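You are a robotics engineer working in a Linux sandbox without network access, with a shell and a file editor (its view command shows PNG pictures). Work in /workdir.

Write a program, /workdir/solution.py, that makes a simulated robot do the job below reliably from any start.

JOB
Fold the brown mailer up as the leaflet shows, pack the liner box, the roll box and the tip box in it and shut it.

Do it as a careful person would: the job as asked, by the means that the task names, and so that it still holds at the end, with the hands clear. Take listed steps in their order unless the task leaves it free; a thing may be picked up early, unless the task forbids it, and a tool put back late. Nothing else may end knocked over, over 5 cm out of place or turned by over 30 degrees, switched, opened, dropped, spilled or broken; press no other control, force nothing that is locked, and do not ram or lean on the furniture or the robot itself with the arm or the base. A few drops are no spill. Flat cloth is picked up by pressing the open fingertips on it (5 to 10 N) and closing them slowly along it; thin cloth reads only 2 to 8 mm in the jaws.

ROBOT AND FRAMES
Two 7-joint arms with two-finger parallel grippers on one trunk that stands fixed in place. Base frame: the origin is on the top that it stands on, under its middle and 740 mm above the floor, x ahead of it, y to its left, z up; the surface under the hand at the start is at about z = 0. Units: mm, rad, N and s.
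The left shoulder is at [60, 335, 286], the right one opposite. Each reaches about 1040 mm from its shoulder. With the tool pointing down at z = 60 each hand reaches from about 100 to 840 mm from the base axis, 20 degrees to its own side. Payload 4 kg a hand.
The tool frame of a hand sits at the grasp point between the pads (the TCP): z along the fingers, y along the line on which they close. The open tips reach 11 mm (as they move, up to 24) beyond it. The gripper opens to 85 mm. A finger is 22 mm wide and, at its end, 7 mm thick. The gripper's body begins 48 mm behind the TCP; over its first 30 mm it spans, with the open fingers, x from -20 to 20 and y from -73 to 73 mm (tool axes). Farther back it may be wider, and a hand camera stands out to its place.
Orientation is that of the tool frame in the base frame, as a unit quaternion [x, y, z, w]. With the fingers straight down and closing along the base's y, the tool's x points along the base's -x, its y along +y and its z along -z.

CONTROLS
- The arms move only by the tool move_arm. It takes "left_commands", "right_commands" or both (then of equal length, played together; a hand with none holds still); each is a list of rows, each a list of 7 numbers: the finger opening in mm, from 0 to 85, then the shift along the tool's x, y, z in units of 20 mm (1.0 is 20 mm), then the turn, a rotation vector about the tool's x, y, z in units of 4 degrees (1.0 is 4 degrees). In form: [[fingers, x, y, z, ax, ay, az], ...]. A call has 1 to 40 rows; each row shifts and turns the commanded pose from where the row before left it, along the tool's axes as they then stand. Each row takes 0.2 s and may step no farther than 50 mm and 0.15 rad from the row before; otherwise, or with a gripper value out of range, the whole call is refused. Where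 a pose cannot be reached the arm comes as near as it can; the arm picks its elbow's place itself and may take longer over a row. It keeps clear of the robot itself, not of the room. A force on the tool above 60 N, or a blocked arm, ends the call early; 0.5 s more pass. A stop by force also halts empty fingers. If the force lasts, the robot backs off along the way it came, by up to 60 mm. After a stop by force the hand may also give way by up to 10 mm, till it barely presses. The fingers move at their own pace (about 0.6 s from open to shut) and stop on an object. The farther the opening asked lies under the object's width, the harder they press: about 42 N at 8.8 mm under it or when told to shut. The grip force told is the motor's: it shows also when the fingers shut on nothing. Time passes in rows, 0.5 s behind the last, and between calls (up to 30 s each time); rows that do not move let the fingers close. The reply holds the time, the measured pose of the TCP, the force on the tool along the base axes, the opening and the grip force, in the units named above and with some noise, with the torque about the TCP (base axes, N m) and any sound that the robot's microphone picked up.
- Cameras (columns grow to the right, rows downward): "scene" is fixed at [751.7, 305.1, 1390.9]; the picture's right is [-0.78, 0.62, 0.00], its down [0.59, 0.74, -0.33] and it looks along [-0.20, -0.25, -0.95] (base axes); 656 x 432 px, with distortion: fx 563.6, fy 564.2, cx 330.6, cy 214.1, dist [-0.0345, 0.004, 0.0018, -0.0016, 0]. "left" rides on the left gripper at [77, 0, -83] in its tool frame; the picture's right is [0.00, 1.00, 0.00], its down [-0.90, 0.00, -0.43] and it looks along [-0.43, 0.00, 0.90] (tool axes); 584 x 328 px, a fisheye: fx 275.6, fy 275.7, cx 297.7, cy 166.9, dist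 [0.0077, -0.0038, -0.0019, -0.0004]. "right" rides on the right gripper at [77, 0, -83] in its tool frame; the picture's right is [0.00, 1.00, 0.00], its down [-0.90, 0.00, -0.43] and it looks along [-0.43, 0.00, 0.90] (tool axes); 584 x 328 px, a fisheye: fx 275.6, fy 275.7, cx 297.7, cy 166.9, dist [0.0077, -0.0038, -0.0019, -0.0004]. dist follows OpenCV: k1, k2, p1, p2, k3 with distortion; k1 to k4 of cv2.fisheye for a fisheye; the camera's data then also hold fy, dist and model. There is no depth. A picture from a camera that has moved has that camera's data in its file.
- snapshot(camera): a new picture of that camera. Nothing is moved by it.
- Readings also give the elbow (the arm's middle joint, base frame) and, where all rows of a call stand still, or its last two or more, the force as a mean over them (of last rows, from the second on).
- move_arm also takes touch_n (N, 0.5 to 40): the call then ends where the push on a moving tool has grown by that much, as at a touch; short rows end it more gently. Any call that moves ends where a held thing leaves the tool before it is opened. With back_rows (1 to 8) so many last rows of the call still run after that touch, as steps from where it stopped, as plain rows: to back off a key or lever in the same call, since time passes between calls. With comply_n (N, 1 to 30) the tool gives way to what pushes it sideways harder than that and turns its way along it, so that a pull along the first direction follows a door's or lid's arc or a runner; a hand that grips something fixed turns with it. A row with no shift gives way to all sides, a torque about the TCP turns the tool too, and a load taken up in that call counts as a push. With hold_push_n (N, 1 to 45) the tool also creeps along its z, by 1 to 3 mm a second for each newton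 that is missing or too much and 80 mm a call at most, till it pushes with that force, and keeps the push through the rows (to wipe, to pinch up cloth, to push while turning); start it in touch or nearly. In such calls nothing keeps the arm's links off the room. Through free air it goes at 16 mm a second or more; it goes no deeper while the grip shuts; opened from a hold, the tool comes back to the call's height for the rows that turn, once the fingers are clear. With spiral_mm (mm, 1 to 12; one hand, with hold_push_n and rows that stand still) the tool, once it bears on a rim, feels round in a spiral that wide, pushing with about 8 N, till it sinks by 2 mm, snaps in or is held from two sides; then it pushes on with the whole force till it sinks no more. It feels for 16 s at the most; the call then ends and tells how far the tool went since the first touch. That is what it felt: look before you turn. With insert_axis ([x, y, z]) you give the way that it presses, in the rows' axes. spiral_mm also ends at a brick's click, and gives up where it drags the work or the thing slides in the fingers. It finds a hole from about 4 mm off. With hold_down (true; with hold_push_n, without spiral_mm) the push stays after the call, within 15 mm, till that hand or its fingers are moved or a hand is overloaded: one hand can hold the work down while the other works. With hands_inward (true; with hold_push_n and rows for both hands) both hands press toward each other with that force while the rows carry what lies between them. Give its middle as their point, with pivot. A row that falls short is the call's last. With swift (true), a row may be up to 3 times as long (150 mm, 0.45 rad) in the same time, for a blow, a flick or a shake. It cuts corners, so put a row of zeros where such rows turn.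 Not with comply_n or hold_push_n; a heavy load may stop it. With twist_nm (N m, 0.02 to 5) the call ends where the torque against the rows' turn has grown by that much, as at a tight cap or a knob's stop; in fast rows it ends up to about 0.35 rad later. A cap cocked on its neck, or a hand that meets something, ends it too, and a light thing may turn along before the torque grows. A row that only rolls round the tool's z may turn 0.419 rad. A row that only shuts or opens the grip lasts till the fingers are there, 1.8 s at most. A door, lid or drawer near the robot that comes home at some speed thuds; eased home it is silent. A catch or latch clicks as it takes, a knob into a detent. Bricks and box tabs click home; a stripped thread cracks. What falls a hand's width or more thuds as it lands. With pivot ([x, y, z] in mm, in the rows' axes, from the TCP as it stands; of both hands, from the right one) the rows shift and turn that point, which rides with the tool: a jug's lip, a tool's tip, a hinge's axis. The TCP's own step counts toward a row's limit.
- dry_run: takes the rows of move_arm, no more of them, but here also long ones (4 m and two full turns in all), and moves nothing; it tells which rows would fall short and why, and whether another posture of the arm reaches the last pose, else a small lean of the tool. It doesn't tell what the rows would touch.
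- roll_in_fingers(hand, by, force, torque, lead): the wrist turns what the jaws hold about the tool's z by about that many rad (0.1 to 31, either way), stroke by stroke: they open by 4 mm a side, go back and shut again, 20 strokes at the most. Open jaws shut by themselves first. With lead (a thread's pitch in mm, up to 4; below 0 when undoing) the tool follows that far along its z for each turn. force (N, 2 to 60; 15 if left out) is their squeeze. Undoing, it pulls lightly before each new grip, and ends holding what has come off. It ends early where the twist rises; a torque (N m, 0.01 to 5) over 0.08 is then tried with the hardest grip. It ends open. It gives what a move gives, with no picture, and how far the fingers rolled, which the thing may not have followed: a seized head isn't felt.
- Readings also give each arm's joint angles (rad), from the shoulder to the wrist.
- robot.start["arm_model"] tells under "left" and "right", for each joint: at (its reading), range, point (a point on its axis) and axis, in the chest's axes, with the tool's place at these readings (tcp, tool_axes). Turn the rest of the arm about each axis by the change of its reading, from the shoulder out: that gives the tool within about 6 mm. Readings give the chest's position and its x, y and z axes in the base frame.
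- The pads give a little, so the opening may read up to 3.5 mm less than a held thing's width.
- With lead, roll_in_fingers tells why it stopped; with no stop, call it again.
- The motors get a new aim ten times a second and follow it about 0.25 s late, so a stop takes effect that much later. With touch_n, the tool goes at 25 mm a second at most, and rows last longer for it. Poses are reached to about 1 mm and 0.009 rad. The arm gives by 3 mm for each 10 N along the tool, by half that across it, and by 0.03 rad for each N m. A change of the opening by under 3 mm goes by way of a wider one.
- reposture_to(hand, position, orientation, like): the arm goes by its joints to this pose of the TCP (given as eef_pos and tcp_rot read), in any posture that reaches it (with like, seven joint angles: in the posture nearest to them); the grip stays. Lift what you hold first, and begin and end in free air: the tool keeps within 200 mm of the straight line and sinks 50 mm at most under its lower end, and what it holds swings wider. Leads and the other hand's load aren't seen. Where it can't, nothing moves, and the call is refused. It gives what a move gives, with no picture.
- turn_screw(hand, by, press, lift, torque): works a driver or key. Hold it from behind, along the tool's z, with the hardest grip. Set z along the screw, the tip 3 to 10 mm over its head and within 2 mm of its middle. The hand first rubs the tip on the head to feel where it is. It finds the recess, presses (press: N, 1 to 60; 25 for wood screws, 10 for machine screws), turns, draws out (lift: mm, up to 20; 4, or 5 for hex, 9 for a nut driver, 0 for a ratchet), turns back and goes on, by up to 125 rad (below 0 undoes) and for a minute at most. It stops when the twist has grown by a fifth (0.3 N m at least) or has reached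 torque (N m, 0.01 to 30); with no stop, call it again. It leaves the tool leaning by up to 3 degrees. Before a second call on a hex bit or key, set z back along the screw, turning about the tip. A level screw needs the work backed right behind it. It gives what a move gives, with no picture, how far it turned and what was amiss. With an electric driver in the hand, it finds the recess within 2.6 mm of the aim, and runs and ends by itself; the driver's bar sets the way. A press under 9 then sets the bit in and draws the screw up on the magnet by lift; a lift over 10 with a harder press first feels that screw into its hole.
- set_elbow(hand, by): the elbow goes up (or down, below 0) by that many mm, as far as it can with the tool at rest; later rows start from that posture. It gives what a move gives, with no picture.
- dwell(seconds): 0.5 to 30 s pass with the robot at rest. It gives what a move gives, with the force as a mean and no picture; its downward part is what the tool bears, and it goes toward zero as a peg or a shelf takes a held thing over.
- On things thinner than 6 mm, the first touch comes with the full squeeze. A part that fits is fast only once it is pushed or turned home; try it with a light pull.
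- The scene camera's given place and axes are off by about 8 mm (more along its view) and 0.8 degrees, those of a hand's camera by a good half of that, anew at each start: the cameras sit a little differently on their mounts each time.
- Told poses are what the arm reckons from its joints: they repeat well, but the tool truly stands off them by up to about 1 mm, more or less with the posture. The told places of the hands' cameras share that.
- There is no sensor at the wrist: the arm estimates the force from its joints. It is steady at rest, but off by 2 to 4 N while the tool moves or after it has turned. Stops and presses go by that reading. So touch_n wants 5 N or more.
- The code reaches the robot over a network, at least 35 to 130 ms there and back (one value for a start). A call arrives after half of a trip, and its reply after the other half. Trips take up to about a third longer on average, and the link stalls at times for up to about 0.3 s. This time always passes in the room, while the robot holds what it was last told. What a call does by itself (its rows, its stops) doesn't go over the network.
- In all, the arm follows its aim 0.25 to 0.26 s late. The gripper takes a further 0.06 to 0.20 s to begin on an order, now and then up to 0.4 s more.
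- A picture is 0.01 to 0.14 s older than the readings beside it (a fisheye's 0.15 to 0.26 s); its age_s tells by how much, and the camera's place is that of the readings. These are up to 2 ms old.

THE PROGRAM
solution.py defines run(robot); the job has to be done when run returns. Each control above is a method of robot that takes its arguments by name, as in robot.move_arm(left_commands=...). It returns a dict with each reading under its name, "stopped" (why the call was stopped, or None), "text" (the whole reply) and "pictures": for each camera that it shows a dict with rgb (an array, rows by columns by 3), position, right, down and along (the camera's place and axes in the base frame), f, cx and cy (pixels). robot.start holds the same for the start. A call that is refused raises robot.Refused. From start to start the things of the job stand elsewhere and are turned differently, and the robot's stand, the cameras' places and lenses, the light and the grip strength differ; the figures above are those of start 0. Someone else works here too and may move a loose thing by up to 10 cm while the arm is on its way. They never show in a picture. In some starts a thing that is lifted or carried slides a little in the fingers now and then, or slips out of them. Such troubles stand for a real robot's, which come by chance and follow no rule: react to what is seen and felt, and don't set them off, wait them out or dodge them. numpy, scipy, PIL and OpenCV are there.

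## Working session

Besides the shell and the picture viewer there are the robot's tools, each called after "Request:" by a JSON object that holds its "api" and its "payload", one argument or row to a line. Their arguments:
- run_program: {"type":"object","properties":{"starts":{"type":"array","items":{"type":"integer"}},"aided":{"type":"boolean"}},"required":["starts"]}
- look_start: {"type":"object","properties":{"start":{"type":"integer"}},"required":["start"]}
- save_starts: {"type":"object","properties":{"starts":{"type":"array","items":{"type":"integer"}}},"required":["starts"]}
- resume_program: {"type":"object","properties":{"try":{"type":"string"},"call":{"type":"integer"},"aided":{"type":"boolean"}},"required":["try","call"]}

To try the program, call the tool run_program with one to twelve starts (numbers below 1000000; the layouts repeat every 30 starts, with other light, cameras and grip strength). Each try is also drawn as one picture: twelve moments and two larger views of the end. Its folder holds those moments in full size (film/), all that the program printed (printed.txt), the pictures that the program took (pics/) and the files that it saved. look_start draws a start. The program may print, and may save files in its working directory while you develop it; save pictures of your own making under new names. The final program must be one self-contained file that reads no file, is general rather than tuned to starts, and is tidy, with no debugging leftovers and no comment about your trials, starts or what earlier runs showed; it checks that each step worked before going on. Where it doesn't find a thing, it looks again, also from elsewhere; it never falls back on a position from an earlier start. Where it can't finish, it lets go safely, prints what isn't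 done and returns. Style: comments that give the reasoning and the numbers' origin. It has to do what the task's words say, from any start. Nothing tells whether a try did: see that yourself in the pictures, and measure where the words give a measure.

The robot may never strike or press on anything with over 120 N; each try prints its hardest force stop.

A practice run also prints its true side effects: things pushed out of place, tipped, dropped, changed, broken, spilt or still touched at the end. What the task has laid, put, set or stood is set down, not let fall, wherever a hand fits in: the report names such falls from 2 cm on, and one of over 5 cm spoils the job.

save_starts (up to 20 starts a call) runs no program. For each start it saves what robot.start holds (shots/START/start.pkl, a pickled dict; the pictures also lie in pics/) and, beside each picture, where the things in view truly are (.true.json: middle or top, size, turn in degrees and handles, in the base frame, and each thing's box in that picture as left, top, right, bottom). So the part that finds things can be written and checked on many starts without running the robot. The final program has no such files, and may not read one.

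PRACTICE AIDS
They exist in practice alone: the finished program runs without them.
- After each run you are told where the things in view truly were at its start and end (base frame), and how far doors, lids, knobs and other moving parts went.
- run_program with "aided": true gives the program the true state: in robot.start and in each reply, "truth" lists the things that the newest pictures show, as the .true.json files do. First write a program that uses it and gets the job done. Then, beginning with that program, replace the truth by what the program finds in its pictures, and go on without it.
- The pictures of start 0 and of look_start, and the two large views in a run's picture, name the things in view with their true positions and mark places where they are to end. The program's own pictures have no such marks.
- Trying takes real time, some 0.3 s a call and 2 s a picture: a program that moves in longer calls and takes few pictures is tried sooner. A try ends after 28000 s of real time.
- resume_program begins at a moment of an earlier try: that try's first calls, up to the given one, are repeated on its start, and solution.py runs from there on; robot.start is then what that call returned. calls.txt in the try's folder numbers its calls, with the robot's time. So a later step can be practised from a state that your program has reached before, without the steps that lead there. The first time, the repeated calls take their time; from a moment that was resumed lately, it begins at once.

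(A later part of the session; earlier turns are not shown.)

```bash
cd /workdir && cat src/3_vision.py src/6_boxes.py
```

```text
# -------------------------------------------------------------------- seeing

class View:
    """One picture, in colours relative to the grey of the table."""

    def __init__(self, camera, picture):
        self.camera, self.picture = camera, picture
        self.position = vec(*picture['position'])
        self.axes = np.array([picture['right'], picture['down'], picture['along']], float)
        rgb = cv2.GaussianBlur(np.asarray(picture['rgb'], np.float32)[..., :3], (0, 0), .8) + 1
        # Of what is well lit, the table is the large part that is least warm in colour.
        coarse = cv2.resize(rgb, None, fx=1 / 6, fy=1 / 6, interpolation=cv2.INTER_AREA).reshape(-1, 3)
        lit = coarse[coarse[:, 1] > .65 * np.percentile(coarse[:, 1], 85)]
        order = np.argsort(lit[:, 0] / lit[:, 2])
        red, green, blue = np.moveaxis(rgb / np.median(lit[order[len(lit) // 12:len(lit) // 3]], axis=0), -1, 0)
        self.light = (red + green + blue) / 3
        self.red, self.blue = np.log(red / green), np.log(blue / green)
        # The card has log(R/G) = 0.18 and log(B/G) = -0.26 in sun and shade alike.
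        warmth = (self.red - self.blue) / .44
        self.card = np.clip(warmth, 0, 1) * np.clip((2.3 - warmth) * 2, 0, 1) * np.clip(self.red * 10 + 1, 0, 1)
        # The lens's rim and the dark fingers, low in the picture, tell nothing about what is behind them.
        low = np.arange(len(rgb))[:, None] > picture['cy'] + 25
        self.blind = (self.light < .12) | (low & (self.light < .42) & (self.card < .7))
        self.card[self.blind] = .5

    def project(self, points, mount=np.zeros(6)):
        """Pixels of base-frame points.  `mount`: the camera's shift (mm) and turn (rad) from its told place."""
        q = ((points - self.position) @ self.axes.T - mount[:3]) @ Rotation.from_rotvec(mount[3:]).as_matrix()
        k = self.picture['dist']
        if self.picture['model'] == 'fisheye':
            radius = norm(q[..., :2]) + 1e-9
            angle = np.minimum(np.arctan2(radius, q[..., 2]), 1.5)
            xy = q[..., :2] * (angle * np.polyval([*k[3::-1], 1], angle ** 2) / radius)[..., None]
        else:
            x, y = np.moveaxis(np.clip(q[..., :2] / np.maximum(q[..., 2:], 1), -1.5, 1.5), -1, 0)
            r2 = x * x + y * y
            scale = np.polyval([k[4], k[1], k[0], 1], r2)
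            xy = np.stack([x * scale + 2 * k[2] * x * y + k[3] * (r2 + 2 * x * x),
                           y * scale + 2 * k[3] * x * y + k[2] * (r2 + 2 * y * y)], axis=-1)
        return xy * (self.picture['f'], self.picture['fy']) + (self.picture['cx'], self.picture['cy'])

    def colour(self, box):
        """About 1 on that box's print (blue, orange, green), 0 or less on the table and the card."""
        strength = {'roll box': self.blue / .4,
                    'tip box': (self.red + .69 * self.blue) / .25,
                    'liner box': -np.maximum(self.red, self.blue) / .3}[box]
        return strength * (self.light > .15)

    def silhouette(self, pixels):
        """What the mailer covers, given the pixels of folded_edges."""
        covered = np.zeros(self.card.shape, np.uint8)
        for face in (*pixels, pixels.mean(axis=0)):
            for outline in np.split(np.round(face * 8).astype(np.int32), EDGE_STARTS):
                cv2.fillPoly(covered, [outline], 1, shift=3)
        return covered


def sample(image, pixels, outside):
    pixels = pixels.astype(np.float32)
    return cv2.remap(image.astype(np.float32), pixels[..., 0], pixels[..., 1], cv2.INTER_LINEAR,
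                     borderMode=cv2.BORDER_CONSTANT, borderValue=outside)


def find_blank(views):
    """The flat blank's frame to about 10 mm, or None: its outline is slid and turned over a top view."""
    card, seen = np.zeros(Plan.SHAPE, np.float32), np.zeros(Plan.SHAPE, np.float32)
    for view in views:
        pixels = view.project(Plan.points())
        weight = 1 - sample(view.blind, pixels, 1)
        card, seen = card + weight * (sample(view.card, pixels, 0) - .4), seen + weight
    card /= np.maximum(seen, 1)
    best, found = .2, None
    for yaw in range(0, 360, 4):
        inside = Plan.stamp(flat_outlines(Frame(yaw=yaw)), 70)
        around = cv2.dilate(inside, disc(5)) - inside
        score = cv2.filter2D(card, -1, (inside.astype(np.float32) - around) / inside.sum(),
                             borderType=cv2.BORDER_CONSTANT)
        if score.max() > best:
            best, found = score.max(), Frame(*Plan.points().reshape(-1, 3)[score.argmax(), :2], yaw)
    return found


def find_box(name, view, mount, z=0):
    """Candidates for a small box that stands at height z, as (misfit in mm, frame).

    Each is printed in its own colour all round a white label, so the hull of
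    a coloured patch is its silhouette; a cuboid of the known size is fitted to it.
    """
    colour = view.colour(name)
    weak = (colour > .33).astype(np.uint8)
    weak &= cv2.dilate((cv2.blur(colour, (3, 3)) > .5).astype(np.uint8), disc(45))
    count, labels, stats, _ = cv2.connectedComponentsWithStats(cv2.morphologyEx(weak, cv2.MORPH_CLOSE, disc(2)))
    plan_pixels = view.project(Plan.points() + (0, 0, z + BOX_HEIGHT / 2), mount)
    directions = np.column_stack([cosd(np.arange(0, 360, 10)), sind(np.arange(0, 360, 10))])
    length, width = BOXES[name]
    candidates = []
    for label in np.flatnonzero(stats[1:count, cv2.CC_STAT_AREA] > 25) + 1:
        hull = cv2.convexHull(cv2.findNonZero((labels == label).astype(np.uint8)))
        inside = cv2.fillConvexPoly(np.zeros_like(weak), hull, 1)
        cells = Plan.points()[sample(inside, plan_pixels, 0) > .5][:, :2]
        if not .4 < len(cells) * Plan.CELL ** 2 / (length * width) < 3:
            continue
        extent = (hull[:, 0] @ directions.T).max(axis=0)
        mm_per_pixel = Plan.CELL * np.sqrt(len(cells) / inside.sum())

        def misses(x):
            corners = view.project(box_corners(name, Frame(*x)) + (0, 0, z), mount)
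            return ((corners @ directions.T).max(axis=0) - extent) * mm_per_pixel

        best = min((least_squares(misses, [*cells.mean(axis=0), yaw], loss='soft_l1', diff_step=1e-3)
                    for yaw in (30, 90, 150)), key=lambda result: result.cost)
        candidates.append((np.sqrt(np.mean(best.fun ** 2)), Frame(*best.x)))
    return candidates


def outline_offsets(view, pixels, reach):
    """Where the card really ends, along the normals of the modelled silhouette.

    Gives each silhouette point's index into the flattened `pixels`, its
    normal, the pixel at which an edge was found and whether one was.
    """
    normals = []
    for outline in np.split(pixels.mean(axis=0), EDGE_STARTS):
        along = np.roll(outline, -1, axis=0) - np.roll(outline, 1, axis=0)
        across = along[:, ::-1] * (1, -1) / (norm(along)[:, None] + 1e-9)
        normals.append(across * np.sign(np.sum(across * (outline - outline.mean(axis=0)), axis=1))[:, None])
    normals = np.vstack(normals)
    index = np.arange(len(normals)) + len(normals) * (np.sum((pixels[1] - pixels[0]) * normals, axis=1) > 0)
    points = pixels.reshape(-1, 2)[index]

    def along_normals(image, steps, outside):
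        return sample(image, points[:, None] + normals[:, None] * vec(*steps)[:, None], outside)

    free = along_normals(view.silhouette(pixels), (2.5, 5), 1).max(axis=1) < .3
    free &= along_normals(view.blind, (-3, 0, 3), 1).max(axis=1) < .3
    steps = np.arange(-reach - 2, reach + 2.1, .5)
    profile = along_normals(np.where(view.blind, np.nan, view.card), steps, np.nan)
    drop = np.nan_to_num(profile[:, :-6] - profile[:, 6:])
    steps = steps[3:-3]
    peak = np.argmax(drop * (1 - .25 * np.abs(steps) / reach), axis=1)
    weight = np.clip(drop - .6 * drop[np.arange(len(peak)), peak, None], 0, None) * (np.abs(steps - steps[peak, None]) <= 2)
    offset = weight @ steps / (weight.sum(axis=1) + 1e-9)
    return index[free], normals[free], (points + normals * offset[:, None])[free], drop.max(axis=1)[free] > .35


class Mailer:
    """What is known of the mailer (its frame and fold angles) and of how the cameras sit on their mounts."""
    # The hand cameras are off by some 4.5 mm and 0.45 degrees, the scene camera by about twice that.
    MOUNT_SPREAD = vec(4, 4, 4, .008, .008, .008)

    def __init__(self):
        self.frame, self.angles = None, {name: 0. for name in PANELS}
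        self.fixed = set()
        self.mounts = {camera: np.zeros(6) for camera in (*HANDS, 'scene')}

    def pixels(self, view, frame, angles):
        return view.project(folded_edges(frame, angles), self.mounts[view.camera])

    def overlap(self, views, frame, angles):
        """Card pixels inside the modelled silhouette, less the others inside it."""
        return sum(np.sum(view.card - .5, where=view.silhouette(self.pixels(view, frame, angles)) > 0)
                   for view in views)

    def scan(self, views, name, low, high):
        """Set one angle to where the silhouette suits best; among equals, nearest to what was expected."""
        self.angles[name] = max(
            [self.angles[name], *np.arange(low, high + 1., 8)],
            key=lambda a: self.overlap(views, self.frame, {**self.angles, name: a}) - abs(a - self.angles[name]))

    def search(self, views):
        """Find the mailer anew in its present shape, in case it was moved: up to 120 mm and 36 degrees."""
        for shift, steps, twist in ((30, 4, 18), (10, 2, 6)):
            shifts = np.arange(-steps, steps + 1) * shift
            self.frame = max((self.frame.moved(dx, dy, k * twist) for dx in shifts for dy in shifts for k in range(-2, 3)),
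                             key=lambda frame: self.overlap(views, frame, self.angles))

    def fit(self, views, free=(), calibrate=False, reaches=(16, 12, 8, 6, 4, 4, 3, 3)):
        """Draw the modelled silhouette onto the card's edges.  Gives the share of it that lies on them.

        Gauss-Newton with Cauchy weights, over the frame, the `free` angles and,
        to calibrate, the mounts: as the blank's size is known, views with the
        wrists turned opposite ways tell a camera's error from the blank's place.
        """
        cameras = sorted({view.camera for view in views}) if calibrate else []
        start = np.concatenate([[0, 0, 0], [self.angles[name] for name in free], *(self.mounts[c] for c in cameras)])
        spread = np.concatenate([[100, 100, 30], [8] * len(free), *(self.MOUNT_SPREAD for _ in cameras)])
        expected = np.where(np.arange(len(start)) < 3 + len(free), start, 0)

        def unpack(x):
            mounts = {**self.mounts, **dict(zip(cameras, x[3 + len(free):].reshape(-1, 6)))}
            return self.frame.moved(*x[:3]), {**self.angles, **dict(zip(free, x[3:]))}, mounts

        def pixels(x):
            frame, angles, mounts = unpack(x)
            points = folded_edges(frame, angles)
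            return [view.project(points, mounts[view.camera]) for view in views]

        x = start
        for reach in reaches:
            modelled = pixels(x)
            edges = [outline_offsets(view, p, reach) for view, p in zip(views, modelled)]
            found = np.concatenate([edge[3] for edge in edges])

            def misses(projected):
                return np.concatenate([np.sum((at - p.reshape(-1, 2)[index]) * normals, axis=1)
                                       for p, (index, normals, at, _) in zip(projected, edges)])

            miss = misses(modelled)
            slopes = np.column_stack([(miss - misses(pixels(x + step))) * 200 for step in np.diag(spread / 200)])
            change = np.zeros(len(x))
            for scale in (reach / 2, reach / 4, reach / 4):
                # Neighbouring points share their errors, hence the weight of a quarter.
                weight = .25 * found / (1 + ((miss - slopes @ change) / scale) ** 2)
                change = np.linalg.solve(slopes.T @ (slopes * weight[:, None]) + np.eye(len(x)),
                                         slopes.T @ (miss * weight) + (expected - x) / spread)
            x = x + change * spread
        self.frame, self.angles, self.mounts = unpack(x)
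        return np.sum(found & (np.abs(miss) < 2)) / max(len(found), 100)


# ---------------------------------------------------------- handling the boxes

# Tip heights: boxes are carried just clear of each other, so that one that
# slips out falls flat and not far; only over the mailer's rim (74) higher.
CARRY, OVER_RIM, HOVER = 40, 102, 115
# Where each box goes in the mailer: x, y, the height it stands at, the camera's
# azimuth and the hand's lean away from the nearer side wall.  The floor
# (180 x 115) has no room for all three plus the fingers, so the liner box lies across the others.
PLACES = {'roll box': (-33, 2, 3, -90, 8), 'tip box': (33, 2, 3, -90, -8), 'liner box': (0, -8, 19, 0, 0)}


def way_out(bench, point):
    """Places from `point` to free room before or beside the mailer, clear of its lid and wings and the robot's mast."""
    frame = bench.mailer.frame if bench.mailer.fixed else WORKPLACE
    x, y, z = frame.into(point)
    if abs(x) < 200 and y < -90:
        stops = [(x / 2, -150)]
    elif y < 50 or z > 280 or not bench.mailer.fixed:
        stops = [(np.clip(x, -245, 245), -60)]
    else:
        stops = [(np.sign(x) * 250, min(y, 250)), (np.sign(x) * 245, -60)]
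    return [frame.out((*stop, 0)) for stop in ((x, y), *stops)]


def way_to(bench, hand, point, azimuth, gap):
    """Base-frame poses that take a hand, empty or with a box, to above `point`; it turns in free room."""
    arms = bench.arms
    now = arms.aim[hand]

    def height(place):
        if hand not in arms.held:
            return HOVER
        x, y, _ = bench.mailer.frame.into(place)
        near = np.interp(max(abs(x) - 165, -y - 125), (0, 25), (1, 0)) * bool(bench.mailer.fixed)
        return CARRY + near * (OVER_RIM - CARRY)

    def leg(stops, azimuth):
        places = [place for a, b in zip(stops, stops[1:]) for place in np.linspace(a, b, 2 + int(norm(b - a) / 36))[1:]]
        return [reaching(hand, (*place[:2], height(place)), azimuth, gap)[0] for place in [stops[0], *places]]

    out, back = way_out(bench, now.tip), way_out(bench, point)[::-1]
    first, second = leg(out, attitude(now.R, hand)[1]), leg([out[-1], *back], azimuth)
    first = [pose.raised(now.p[2]) for pose in first]
    return first + arms.between(hand, first[-1], second[0]) + second[1:]


def choose_grip(frame, hands):
    """Hands and camera azimuths that take a box across its width; first those with least lean and most room for the camera."""
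    obstacles = [BASE.origin, *SHOULDER.values()]
    choices = []
    for hand, azimuth in itertools.product(hands, (frame.yaw, frame.yaw + 180)):
        pose, angle = reaching(hand, frame.origin, azimuth)
        camera = frame.origin + 80 * pose.R[:, 0]
        room = min(norm((camera - obstacle)[:2]) for obstacle in obstacles)
        inward = -pose.R[1, 0] * np.sign(frame.origin[1]) * (frame.origin[0] > 300)
        cost = (2 * angle + 3 * (hand == 'left') + max(0, 150 - room) / 8 + 3 * inward
                + max(0, wrist_turn(pose, hand) - 135))
        choices.append((cost, hand, azimuth))
    return [choice[1:] for choice in sorted(choices)]


def step_aside(bench, hand):
    """Take the idle arm out to its own side, where its upper arm stands upright and leaves the table free."""
    arms = bench.arms
    pose = tip_at((145, np.sign(SHOULDER[hand][1]) * 650, 330), upright(0))
    if norm(arms.aim[hand].p - pose.p) > 20:
        corner = tip_at((400, SHOULDER[hand][1] * 1.2, 330), upright(0))
        arms.travel({hand: corner}, 314)
        arms.go(hand, pose)


def hover_over(bench, name, hands):
    """Bring an open hand above the box and look at it from there.  Gives the hand and its azimuth."""
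    arms, opening = bench.arms, BOXES[name][1] + 26
    for _ in range(4):
        bench.locate([name])
        arms.frame, expected = BASE, bench.boxes[name]
        for hand, azimuth in choose_grip(expected, hands):
            step_aside(bench, OTHER[hand])
            down = reaching(hand, (*expected.origin[:2], 8), azimuth, opening)[0]
            if arms.tip(hand)[2] > 280:
                arms.face({hand: down}, 0)
            way = way_to(bench, hand, expected.origin, azimuth, opening)
            if norm((arms.tip(hand) - expected.origin)[:2]) < 130 and arms.tip(hand)[2] < 150:
                way = arms.between(hand, arms.pose(hand), way[-1])
            if arms.can_reach({hand: way[::-2][::-1] + [down]}):
                break
        else:
            raise GiveUp(f'neither hand can reach the {name}')
        arms.go(hand, *way, way[-1])
        seen = [candidate for candidate in find_box(name, arms.view(hand), bench.mailer.mounts[hand])
                if norm(candidate[1].origin - expected.origin) < 160]
        if not seen:
            del bench.boxes[name]
            continue
        misfit, bench.boxes[name] = min(seen, key=lambda candidate: candidate[0])
        found = bench.boxes[name]
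        if misfit < 2.5 and norm(found.origin - expected.origin) < 25 and abs(wrap(found.yaw - expected.yaw, 180)) < 15:
            return hand, azimuth + wrap(found.yaw - azimuth, 180)
    raise Trouble(f'got no clear view of the {name}')


def grip_height(name):
    """How high above a box's foot the tips take it; higher on the liner box, as they end over the other two."""
    return 8 if name == 'liner box' else 4


def pick(bench, name, hands=HANDS):
    """Take a box across its width.  Gives the hand and where the box stood."""
    arms, width = bench.arms, BOXES[name][1]
    hand, azimuth = hover_over(bench, name, hands)
    # From here until it is set down again, nothing is sure about the box's place.
    place = bench.boxes.pop(name)
    x, y, _ = place.origin
    R = reaching(hand, (x, y, 8), azimuth)[0].R
    # A leaning hand stays higher by as much as its lower finger dips.
    grip = tip_at((x, y, max(grip_height(name), 2.5 + 30 * abs(R[2, 1]) + 11 * abs(R[2, 0]))), R, width)
    arms.go(hand, grip.opened(width + 26).shifted(0, 0, 18))
    if arms.go(hand, grip.opened(width + 26), step=5, touch_n=10):
        raise Trouble(f'a finger came down on the {name}')
    # 6 mm under the width squeezes with some 22 N: ample, and the carton keeps its shape.
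    arms.go(hand, *[grip.opened(width - 6)] * 4)
    if not width - 4 < arms.gap(hand) < width + 4:
        raise Trouble(f'missed the {name}')
    arms.held[hand] = width
    arms.go(hand, arms.pose(hand).shifted(0, 0, 30), step=15)
    return hand, place


def set_down(arms, hand, pose, play):
    """Lower the box to about where `pose` would have it, till it touches, and open the fingers by `play`.

    Tells whether it did so: a box that touches higher up than two others would stand is kept.
    """
    if not arms.go(hand, pose.shifted(0, 0, 14), step=5, touch_n=10):
        arms.feel(hand, 0, 0, -19, newtons=5)
    elif arms.tip(hand)[2] > 55:
        return False
    width = arms.held.pop(hand)
    arms.go(hand, *[arms.pose(hand).opened(width + play)] * 3)
    return True


def put_on_table(bench, hand, name, place):
    arms, width = bench.arms, BOXES[name][1]
    arms.frame = BASE
    azimuth = choose_grip(place, (hand,))[0][1]
    arms.go(hand, *way_to(bench, hand, place.origin, azimuth, width - 6))
    R = reaching(hand, place.origin, azimuth)[0].R
    if not set_down(arms, hand, tip_at(place.out((0, 0, grip_height(name))), R, width).opened(width - 6), 14):
        raise Trouble(f'something is in the way of the {name}')
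    arms.go(hand, arms.pose(hand).shifted(0, 0, HOVER))
    bench.boxes[name] = place


def parking_place(bench, name, taken):
    """A hand that reaches the box, and the nearest free place for it that is surely on the table and within that hand's reach."""
    points, origin = Plan.points(), bench.boxes[name].origin
    free = Plan.cover([cv2.convexHull(np.float32([point[:2] for point in bench.footholds]))[:, 0]]) & (1 - taken)
    others = Plan.cover([box_corners(other, frame, (8, 26))[:4] for other, frame in bench.boxes.items() if other != name])
    reach = {hand: norm(points[..., :2] - SHOULDER[hand][:2]) for hand in HANDS}
    # The hand needs this much room from the mast and from the arms' own columns.
    roomy = (points[..., 0] > 30) & (norm(points) > 150) & (np.minimum(*reach.values()) > 135)
    choices = []
    for yaw in range(0, 180, 15):
        body, with_fingers = (Plan.stamp([box_corners(name, Frame(yaw=yaw), margin)[:4]], 16) for margin in ((3, 3), (3, 8)))
        fits = roomy & (cv2.erode(free, body) > 0) & (cv2.dilate(others, with_fingers) == 0)
        for hand in HANDS:
            tilt = reaching(hand, origin, 0)[1]
            cost = np.where(fits & (REACH[0] < reach[hand]) & (reach[hand] < REACH[1] - 20), norm(points - origin), np.inf)
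            if tilt < 16 and np.isfinite(cost.min()):
                choices.append((cost.min() + 25 * tilt, hand, Frame(*points.reshape(-1, 3)[cost.argmin(), :2], yaw)))
    if not choices:
        raise GiveUp(f'there is no free place for the {name}')
    return min(choices, key=lambda choice: choice[0])[1:]


def park(bench, name, taken):
    """Move a box out of the room that the blank will sweep."""
    hand, place = parking_place(bench, name, taken)
    pick(bench, name, (hand,))
    put_on_table(bench, hand, name, place)


def pack(bench, name):
    """Put a box in its place in the mailer."""
    arms, width = bench.arms, BOXES[name][1]
    hand, old_place = pick(bench, name)
    x, y, z, azimuth, tilt = PLACES[name]
    if azimuth == 0 and hand == 'left':
        azimuth = 180
    frame = bench.mailer.frame
    arms.go(hand, *way_to(bench, hand, frame.out((x, -60, 0)), frame.yaw + azimuth, width - 6))
    arms.frame = frame
    pose = tip_at((x, y, z + grip_height(name)), lean(tilt, 0, azimuth), width).opened(width - 6)
    arms.go(hand, pose.raised(OVER_RIM + 12), step=20)
    if not set_down(arms, hand, pose, 6):
        arms.go(hand, arms.pose(hand).raised(OVER_RIM + 24))
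        put_on_table(bench, hand, name, old_place)
        raise Trouble(f'the {name} met the rim')
    out = arms.pose(hand).shifted(*(-90 * pose.R[:, 2]))
    arms.go(hand, out, out.shifted(0, -30, 25), step=20)
```

```bash
cd /workdir && cat runs/047_start6/log.txt | sed -E 's/ +/ /g; s/\[ /[/g; s/ \]/]/g' | awk '/^=== 3/{p=1} /^=== 5/{p=0} p' | cut -c1-200
```

```text
=== 3 fold the ears in after call 230 wall 1215
#231 L[-37 -1 6] F[0 6 5] hold_base | M[-0 1 y0] 
#232 L[-37 0 2] F[-7 1 40] hold_base | M[-0 1 y0] 
#234 R[191 112 33] F[0 -1 0] fold_ears | M[-0 1 y0] 
#235 R[138 35 30] F[0 1 0] !r sw19 q4=2.44 fold_ears | M[-0 1 y0] RBE 47 BW 83 
#236 R[63 29 33] F[1 -1 2] fold_ears | M[-0 1 y0] RBE 142 BW 76 
#237 dwell | M[-0 2 y0] 
#238 R[161 20 104] F[-2 1 -1] fold_ears | M[-0 2 y0] RBE 84 
#240 R[140 -115 11] F[-1 -2 1] fold_ears | M[1 2 y0] 
#241 R[137 -37 26] F[-2 -5 1] !r sw3 q4=2.46 fold_ears | M[1 2 y0] RFE 40 FW 93 
#242 R[64 -28 32] F[-2 -1 1] fold_ears | M[1 2 y0] RFE 149 FW 82 
#243 dwell | M[1 2 y0] 
#244 R[161 -21 101] F[-2 -2 1] fold_ears | M[1 2 y0] RFE 88 
#245 R[263 -6 6] F[-1 -1 1] !r sw21 q4=2.42 crease_inner_wall | M[1 2 y0] 
#246 R[263 -6 0] F[0 0 1] !r sw20 q4=2.42 feel_edge | M[1 2 y0] 
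#247 R[263 -6 0] F[0 0 1] !r sw20 q4=2.42 feel_edge | M[1 2 y0] 
#248 R[251 -6 0] F[2 1 -1] feel_edge | M[1 2 y0] 
#249 R[250 -6 0] F[12 1 0] crease_inner_wall | M[1 2 y0] 
#250 R[204 -6 63] F[1 -2 -1] crease_inner_wall | M[1 2 y0] 
#251 R[246 -7 89] F[0 0 -2] crease_inner_wall | M[1 2 y0] 
#252 L[-37 0 5] F[-1 6 3] fold_ears | M[1 2 y0] 
#253 L[335 52 290] F[6 0 3] R[318 -233 289] F[1 1 -2] look_from | M[1 2 y0] 
#254 L[326 140 290] F[7 0 4] R[325 -139 289] F[-1 1 -1] look_from | M[1 2 y0] 
FIT 0.96 at [334.3 12.1] -92.3 true-est M[-1 1 y0] FW 81/82 BW 75/76 lid -30/-31 RFE 87/88 RBE 86/84 RIW 1/0 LFE -19/-19 LBE -14/-14
#259 L[-37 0 6] F[0 6 2] hold_base | M[-1 1 y0] 
#260 L[-37 0 2] F[-5 0 41] hold_base | M[-1 1 y0] 
#261 R[263 -6 6] F[0 -1 0] crease_inner_wall | M[-1 1 y0] 
#262 R[263 -6 0] F[-1 -1 0] !r sw15 q4=2.42 feel_edge | M[-1 1 y0] 
#263 R[263 -6 0] F[-1 -1 0] !r sw15 q4=2.42 feel_edge | M[-1 1 y0] 
#264 R[250 -6 0] F[2 -1 1] feel_edge | M[-1 1 y0] 
#265 R[250 -6 0] F[14 1 2] crease_inner_wall | M[-1 1 y0] 
#266 R[204 -7 63] F[2 -1 2] crease_inner_wall | M[-1 1 y0] RIW 58 RWT 13 
#267 R[248 -7 90] F[0 0 0] crease_inner_wall | M[-1 1 y0] RIW 25 RWT 0 
#268 L[-37 0 5] F[-1 6 4] fold_ears | M[-1 1 y0] 
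#269 L[337 50 290] F[6 0 3] R[317 -235 290] F[1 0 -2] !r sw-13 q7=2.97 look_from | M[-1 1 y0] 
#270 L[327 139 290] F[6 1 2] R[323 -141 291] F[0 1 0] look_from | M[-1 1 y0] 
FIT 0.96 at [334.4 12.1] -92.4 true-est M[-1 1 y0] FW 81/82 BW 74/76 lid -30/-31 RFE 88/88 RBE 85/84 RIW 25/25 LFE -19/-19 LBE -14/-14
#275 R[37 -1 6] F[1 0 -1] hold_base | M[-1 1 y0] 
#276 R[37 0 2] F[9 -6 40] hold_base | M[-1 1 y0] 
#278 L[-191 112 33] F[0 0 2] fold_ears | M[-2 2 y0] 
#279 L[-138 35 31] F[-1 3 -1] fold_ears | M[-2 2 y0] LBE 48 BW 87 
#280 L[-64 29 33] F[0 1 0] fold_ears | M[-2 2 y0] LBE 142 BW 74 
#281 dwell | M[-2 2 y0] 
#282 L[-162 19 103] F[-1 2 0] fold_ears | M[-2 2 y0] LBE 84 
#284 L[-140 -114 10] F[-1 6 4] !l sw-0 q4=2.52 fold_ears | M[-2 2 y0] 
#285 L[-138 -36 26] F[-2 4 4] !l sw-8 q4=2.51 fold_ears | M[-3 2 y-1] LFE 41 FW 92 
#286 L[-65 -27 30] F[-1 6 4] !l sw-16 fold_ears | M[-3 3 y-1] LFE 152 FW 83 
#287 dwell | M[-3 3 y-1] FW 81 
#288 L[-162 -22 100] F[-2 5 4] !l sw-12 fold_ears | M[-3 3 y-1] LFE 90 
#289 L[-263 -6 6] F[-2 6 4] !l sw-16 crease_inner_wall | M[-3 3 y-1] 
#290 L[-263 -6 -4] F[1 0 1] !l sw-15 feel_edge | M[-3 3 y-1] 
#291 L[-263 -6 0] F[1 0 0] !l sw-15 feel_edge | M[-3 3 y-1] 
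#292 L[-255 -6 2] F[2 -1 6] !l sw-15 feel_edge | M[-3 3 y-1] 
#293 L[-251 -6 2] F[-4 -1 7] !l sw-16 crease_inner_wall | M[-3 3 y-1] 
#294 L[-209 -7 63] F[-2 -1 0] !l sw-20 crease_inner_wall | M[-3 3 y-1] 
#295 L[-248 -7 88] F[0 0 1] !l sw-19 crease_inner_wall | M[-3 3 y-1] 
#296 R[37 0 3] F[0 1 0] fold_ears | M[-3 2 y-1] 
#297 L[338 260 288] F[1 0 0] R[333 -25 290] F[1 0 -2] !l sw-26 look_from | M[-3 2 y-1] 
#298 L[325 141 288] F[0 0 0] R[326 -141 290] F[1 0 -1] !l sw-40 look_from | M[-3 2 y-1] 
FIT 0.98 at [336.7 13.7] -92.9 true-est M[-1 0 y-0] FW 81/81 BW 72/74 lid -30/-31 RFE 88/88 RBE 86/84 RIW 24/25 LFE 87/90 LBE 84/84 LIW 0/0
#303 R[38 1 6] F[-1 0 0] hold_base | M[-1 0 y-0] 
#304 R[37 1 2] F[7 -5 39] hold_base | M[-1 0 y-0] 
#305 L[-264 -6 7] F[0 -1 0] crease_inner_wall | M[-1 1 y-0] 
#306 L[-263 -6 -4] F[0 2 0] feel_edge | M[-1 1 y-0] 
#307 L[-264 -6 1] F[0 2 0] feel_edge | M[-1 1 y-0] 
#308 L[-252 -6 1] F[-3 -1 0] feel_edge | M[-1 1 y-0] 
#309 L[-251 -6 1] F[-12 0 1] crease_inner_wall | M[-1 1 y-0] 
#310 L[-206 -6 65] F[-4 -3 7] crease_inner_wall | M[-1 1 y-0] LIW 61 LWT 8 
#311 L[-247 -6 90] F[2 -1 -1] crease_inner_wall | M[-1 1 y-0] LIW 26 LWT -0 
#312 R[37 0 4] F[-1 1 0] fold_ears | M[-1 1 y-0] 
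#313 L[343 261 289] F[-1 -1 0] R[335 -25 291] F[0 1 -2] !l sw-2 q7=2.99 look_from | M[-1 1 y-0] 
#314 L[324 141 290] F[-1 0 1] R[325 -141 289] F[0 1 -1] look_from | M[-1 1 y-0] 
FIT 0.98 at [337. 13.9] -92.9 true-est M[-1 1 y-0] FW 81/81 BW 72/74 lid -30/-31 RFE 88/88 RBE 85/84 RIW 24/25 LFE 87/90 LBE 85/84 LIW 25/26
=== 4 roll the side walls in after call 318 wall 1731
#319 R[36 -3 10] F[0 0 0] hold_base | M[-1 1 y-0] 
#320 R[37 -3 5] F[8 -2 41] hold_base | M[-1 1 y-0] 
#321 L[-221 251 117] F[1 -1 1] square_walls | M[-1 1 y-0] 
#322 L[-70 251 117] F[0 0 0] square_walls | M[-1 1 y-0] 
#323 L[-70 4 208] F[0 1 0] square_walls | M[-1 1 y-0] TF 2 BW 92 lid 23 
#324 L[-200 32 279] F[1 1 0] square_walls | M[-2 1 y-0] BW 88 lid 4 
#325 L[-75 -111 50] F[1 -1 1] !l sw15 q4=2.45 square_walls | M[-2 1 y-0] 
#326 L[-76 -91 50] F[1 0 1] square_walls | M[-2 1 y-0] FW 90 
#327 L[-75 -91 110] F[0 0 -1] square_walls | M[-2 1 y-0] 
#328 L[-267 -5 29] F[1 0 1] R[36 -3 5] F[7 -2 40] fold_side | M[-2 1 y-0] 
#329 L[-114 -6 103] F[0 0 0] R[36 -3 5] F[6 -2 40] !l sw49 fold_side | M[-2 1 y-0] LIW 40 LWT 6 BW 86 LOW 71 LBE 87 
#330 L[-143 -5 83] F[0 0 3] g70 R[36 -3 5] F[7 -2 40] !l sw49 fold_side | M[-2 1 y-0] LIW 43 
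#331 L[-107 -5 87] F[0 0 1] g70 R[36 -3 5] F[6 -2 40] fold_side | M[-2 1 y-0] LIW 39 LOW 89 LBE 90 
#332 L[-89 -6 86] F[0 0 1] g70 R[36 -3 5] F[6 -2 40] fold_side | M[-2 1 y-0] LWT 9 LIW 48 
#333 L[-89 -5 36] F[0 -2 5] g24 R[36 -3 5] F[6 -2 40] fold_side | M[-2 1 y-0] LIW 137 LWT 18 
#334 L[-92 7 31] F[1 2 0] g20 R[36 -2 5] F[5 -2 40] fold_side | M[-3 2 y-0] LIW 131 LWT 33 TEXT stopped in row 4 (left hand): the held thing left the tool; the commanded pose is now the measured one
#335 L[-97 15 20] F[-3 -4 10] g10 R[36 -2 5] F[5 -2 39] !l sw-23 fold_side | M[-3 2 y-0] LIW 122 LWT 56 
#336 L[-98 17 9] F[-4 -6 43] g9 R[35 -2 5] F[5 -1 39] !l sw-26 fold_side | M[-3 2 y-0] LIW 91 LWT 90 TEXT heard: click, click
#337 R[37 -3 7] F[0 1 1] step | M[-3 2 y-0 t1] LIW 88 LWT 92 
#338 L[-97 17 8] F[-6 -5 43] g10 R[266 -6 29] F[0 0 1] !r sw24 q4=2.44 fold_side | M[-2 2 y-0 t1] LIW 87 LWT 94 
#339 L[-97 17 8] F[-4 -6 43] g10 R[113 -6 103] F[2 1 0] fold_side | M[-2 2 y-1 t1] RIW 38 RWT 7 ROW 69 RBE 87 
#340 L[-97 18 8] F[-4 -7 43] g10 R[140 -6 83] F[-1 1 2] g70 !r sw40 q4=2.44 fold_side | M[-2 2 y-1 t1] ROW 71 
#341 L[-97 18 8] F[-4 -6 44] g10 R[106 -6 87] F[1 0 0] g70 !r sw36 q4=2.42 fold_side | M[-2 2 y-1 t1] RIW 36 ROW 89 RBE 89 
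#342 L[-97 18 8] F[-4 -6 44] g10 R[87 -6 86] F[1 0 1] g70 fold_side | M[-2 2 y-1 t1] RWT 10 RIW 46 RFE 90 
#343 L[-97 18 8] F[-3 -8 46] g10 R[86 -6 37] F[-3 0 3] g24 fold_side | M[-2 3 y-1] RIW 138 RWT 18 ROW 90 
#344 L[-96 19 8] F[-3 -5 46] g10 R[88 3 34] F[0 3 1] g20 fold_side | M[-1 3 y-1 t1] RIW 130 RWT 34 TEXT stopped in row 4 (right hand): the held thing left the tool; the commanded pose is now the measu
#345 L[-96 19 8] F[-2 -7 45] g9 R[94 16 19] F[-2 -4 9] g10 fold_side | M[-1 4 y-1] RIW 121 RWT 58 
#346 L[-95 20 8] F[-2 -4 42] g9 R[95 18 9] F[-13 -6 45] g9 fold_side | M[-0 4 y-0] RIW 96 RWT 85 TEXT right hand out of reach, approached as far as the arm can: row 3 (row 3: the arm would meet the ro
#347 R[94 17 9] F[-7 1 43] g30 leave_wall | M[-0 4 y-0] RIW 87 RWT 93 
#348 R[95 -22 109] F[0 0 0] g30 leave_wall | M[-0 4 y-1 t1] 
#349 L[-94 19 9] F[0 -2 39] g30 !l sw-26 leave_wall | M[-0 4 y-1] 
#350 L[-95 -22 104] F[0 0 1] g30 leave_wall | M[-1 3 y-1] 
#351 L[311 110 291] F[0 0 0] g30 R[304 -80 291] F[1 0 -1] g30 look_from | M[-1 3 y-1] 
#352 L[325 141 289] F[-1 0 1] R[325 -140 290] F[0 0 0] look_from | M[-1 3 y-1] 
FIT 0.88 at [339.1 14.1] -93.9 true-est M[-1 1 y-0] lid -2/4
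```

```bash
cd /workdir && for d in runs/04[4-7]*; do echo "## $d"; cat $d/log.txt | sed -E 's/ +/ /g; s/\[ /[/g; s/ \]/]/g' | grep -B1 -A0 "crease_inner_wall" | grep -E "feel_edge|crease_inner" | sed -E 's/ !. sw[-0-9]+( q[0-9]=[-0-9.]+)*//; s/\| M\[[^]]*\]//; s/crease_inner_wall/c/; s/feel_edge/f/' | awk '/ f /{f=$0; n=0; next} {n++; if(f!=""&&n==1)a=$0; if(f!=""&&n==2){print f" | "a" | "$0; f=""}}'; done | cut -c1-170
```

```text
## runs/044_start10
## runs/044_start27
## runs/044_start3
## runs/044_start6
## runs/045_start10
## runs/046_start10
#132 R[252 -5 1] F[3 -1 -2] f   | #133 R[251 -5 1] F[12 1 -2] c   | #134 R[208 -6 65] F[8 0 6] c  RIW 60 RWT 8 
#163 L[-250 -6 0] F[-2 -1 0] f   | #164 L[-249 -6 0] F[-12 0 0] c   | #165 L[-205 -6 65] F[-5 -3 9] c  LIW 64 LWT 6 
## runs/047_start19
#138 R[253 -5 0] F[3 0 0] f   | #139 R[252 -6 1] F[14 1 1] c   | #140 R[207 -6 65] F[6 -1 8] c  RIW 63 RWT 7 
#166 L[-252 -5 0] F[-1 0 0] f   | #167 L[-251 -6 0] F[-12 3 0] c   | #168 L[-206 -6 65] F[-7 -2 10] c  LIW 62 LWT 7 
## runs/047_start26
#137 R[251 -6 0] F[3 -1 2] f   | #138 R[250 -6 1] F[12 1 2] c   | #139 R[206 -6 65] F[6 -2 7] c  RIW 61 RWT 7 
#165 L[-254 -5 1] F[-2 0 0] f   | #166 L[-253 -6 1] F[-14 4 0] c   | #167 L[-209 -7 65] F[-5 2 6] c  LIW 61 LWT 8 
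## runs/047_start3
#138 R[252 -6 1] F[1 0 0] f   | #139 R[251 -6 0] F[9 2 1] c   | #140 R[207 -6 65] F[5 0 8] c  RIW 62 RWT 8 
#166 L[-254 -5 0] F[-3 1 -2] f   | #167 L[-253 -5 0] F[-14 4 0] c   | #168 L[-208 -6 65] F[-5 -1 9] c  LIW 64 LWT 6 
## runs/047_start6
#248 R[251 -6 0] F[2 1 -1] f   | #249 R[250 -6 0] F[12 1 0] c   | #250 R[204 -6 63] F[1 -2 -1] c  
#264 R[250 -6 0] F[2 -1 1] f   | #265 R[250 -6 0] F[14 1 2] c   | #266 R[204 -7 63] F[2 -1 2] c  RIW 58 RWT 13 
#292 L[-255 -6 2] F[2 -1 6] f   | #293 L[-251 -6 2] F[-4 -1 7] c   | #294 L[-209 -7 63] F[-2 -1 0] c  
#308 L[-252 -6 1] F[-3 -1 0] f   | #309 L[-251 -6 1] F[-12 0 1] c   | #310 L[-206 -6 65] F[-4 -3 7] c  LIW 61 LWT 8 
```

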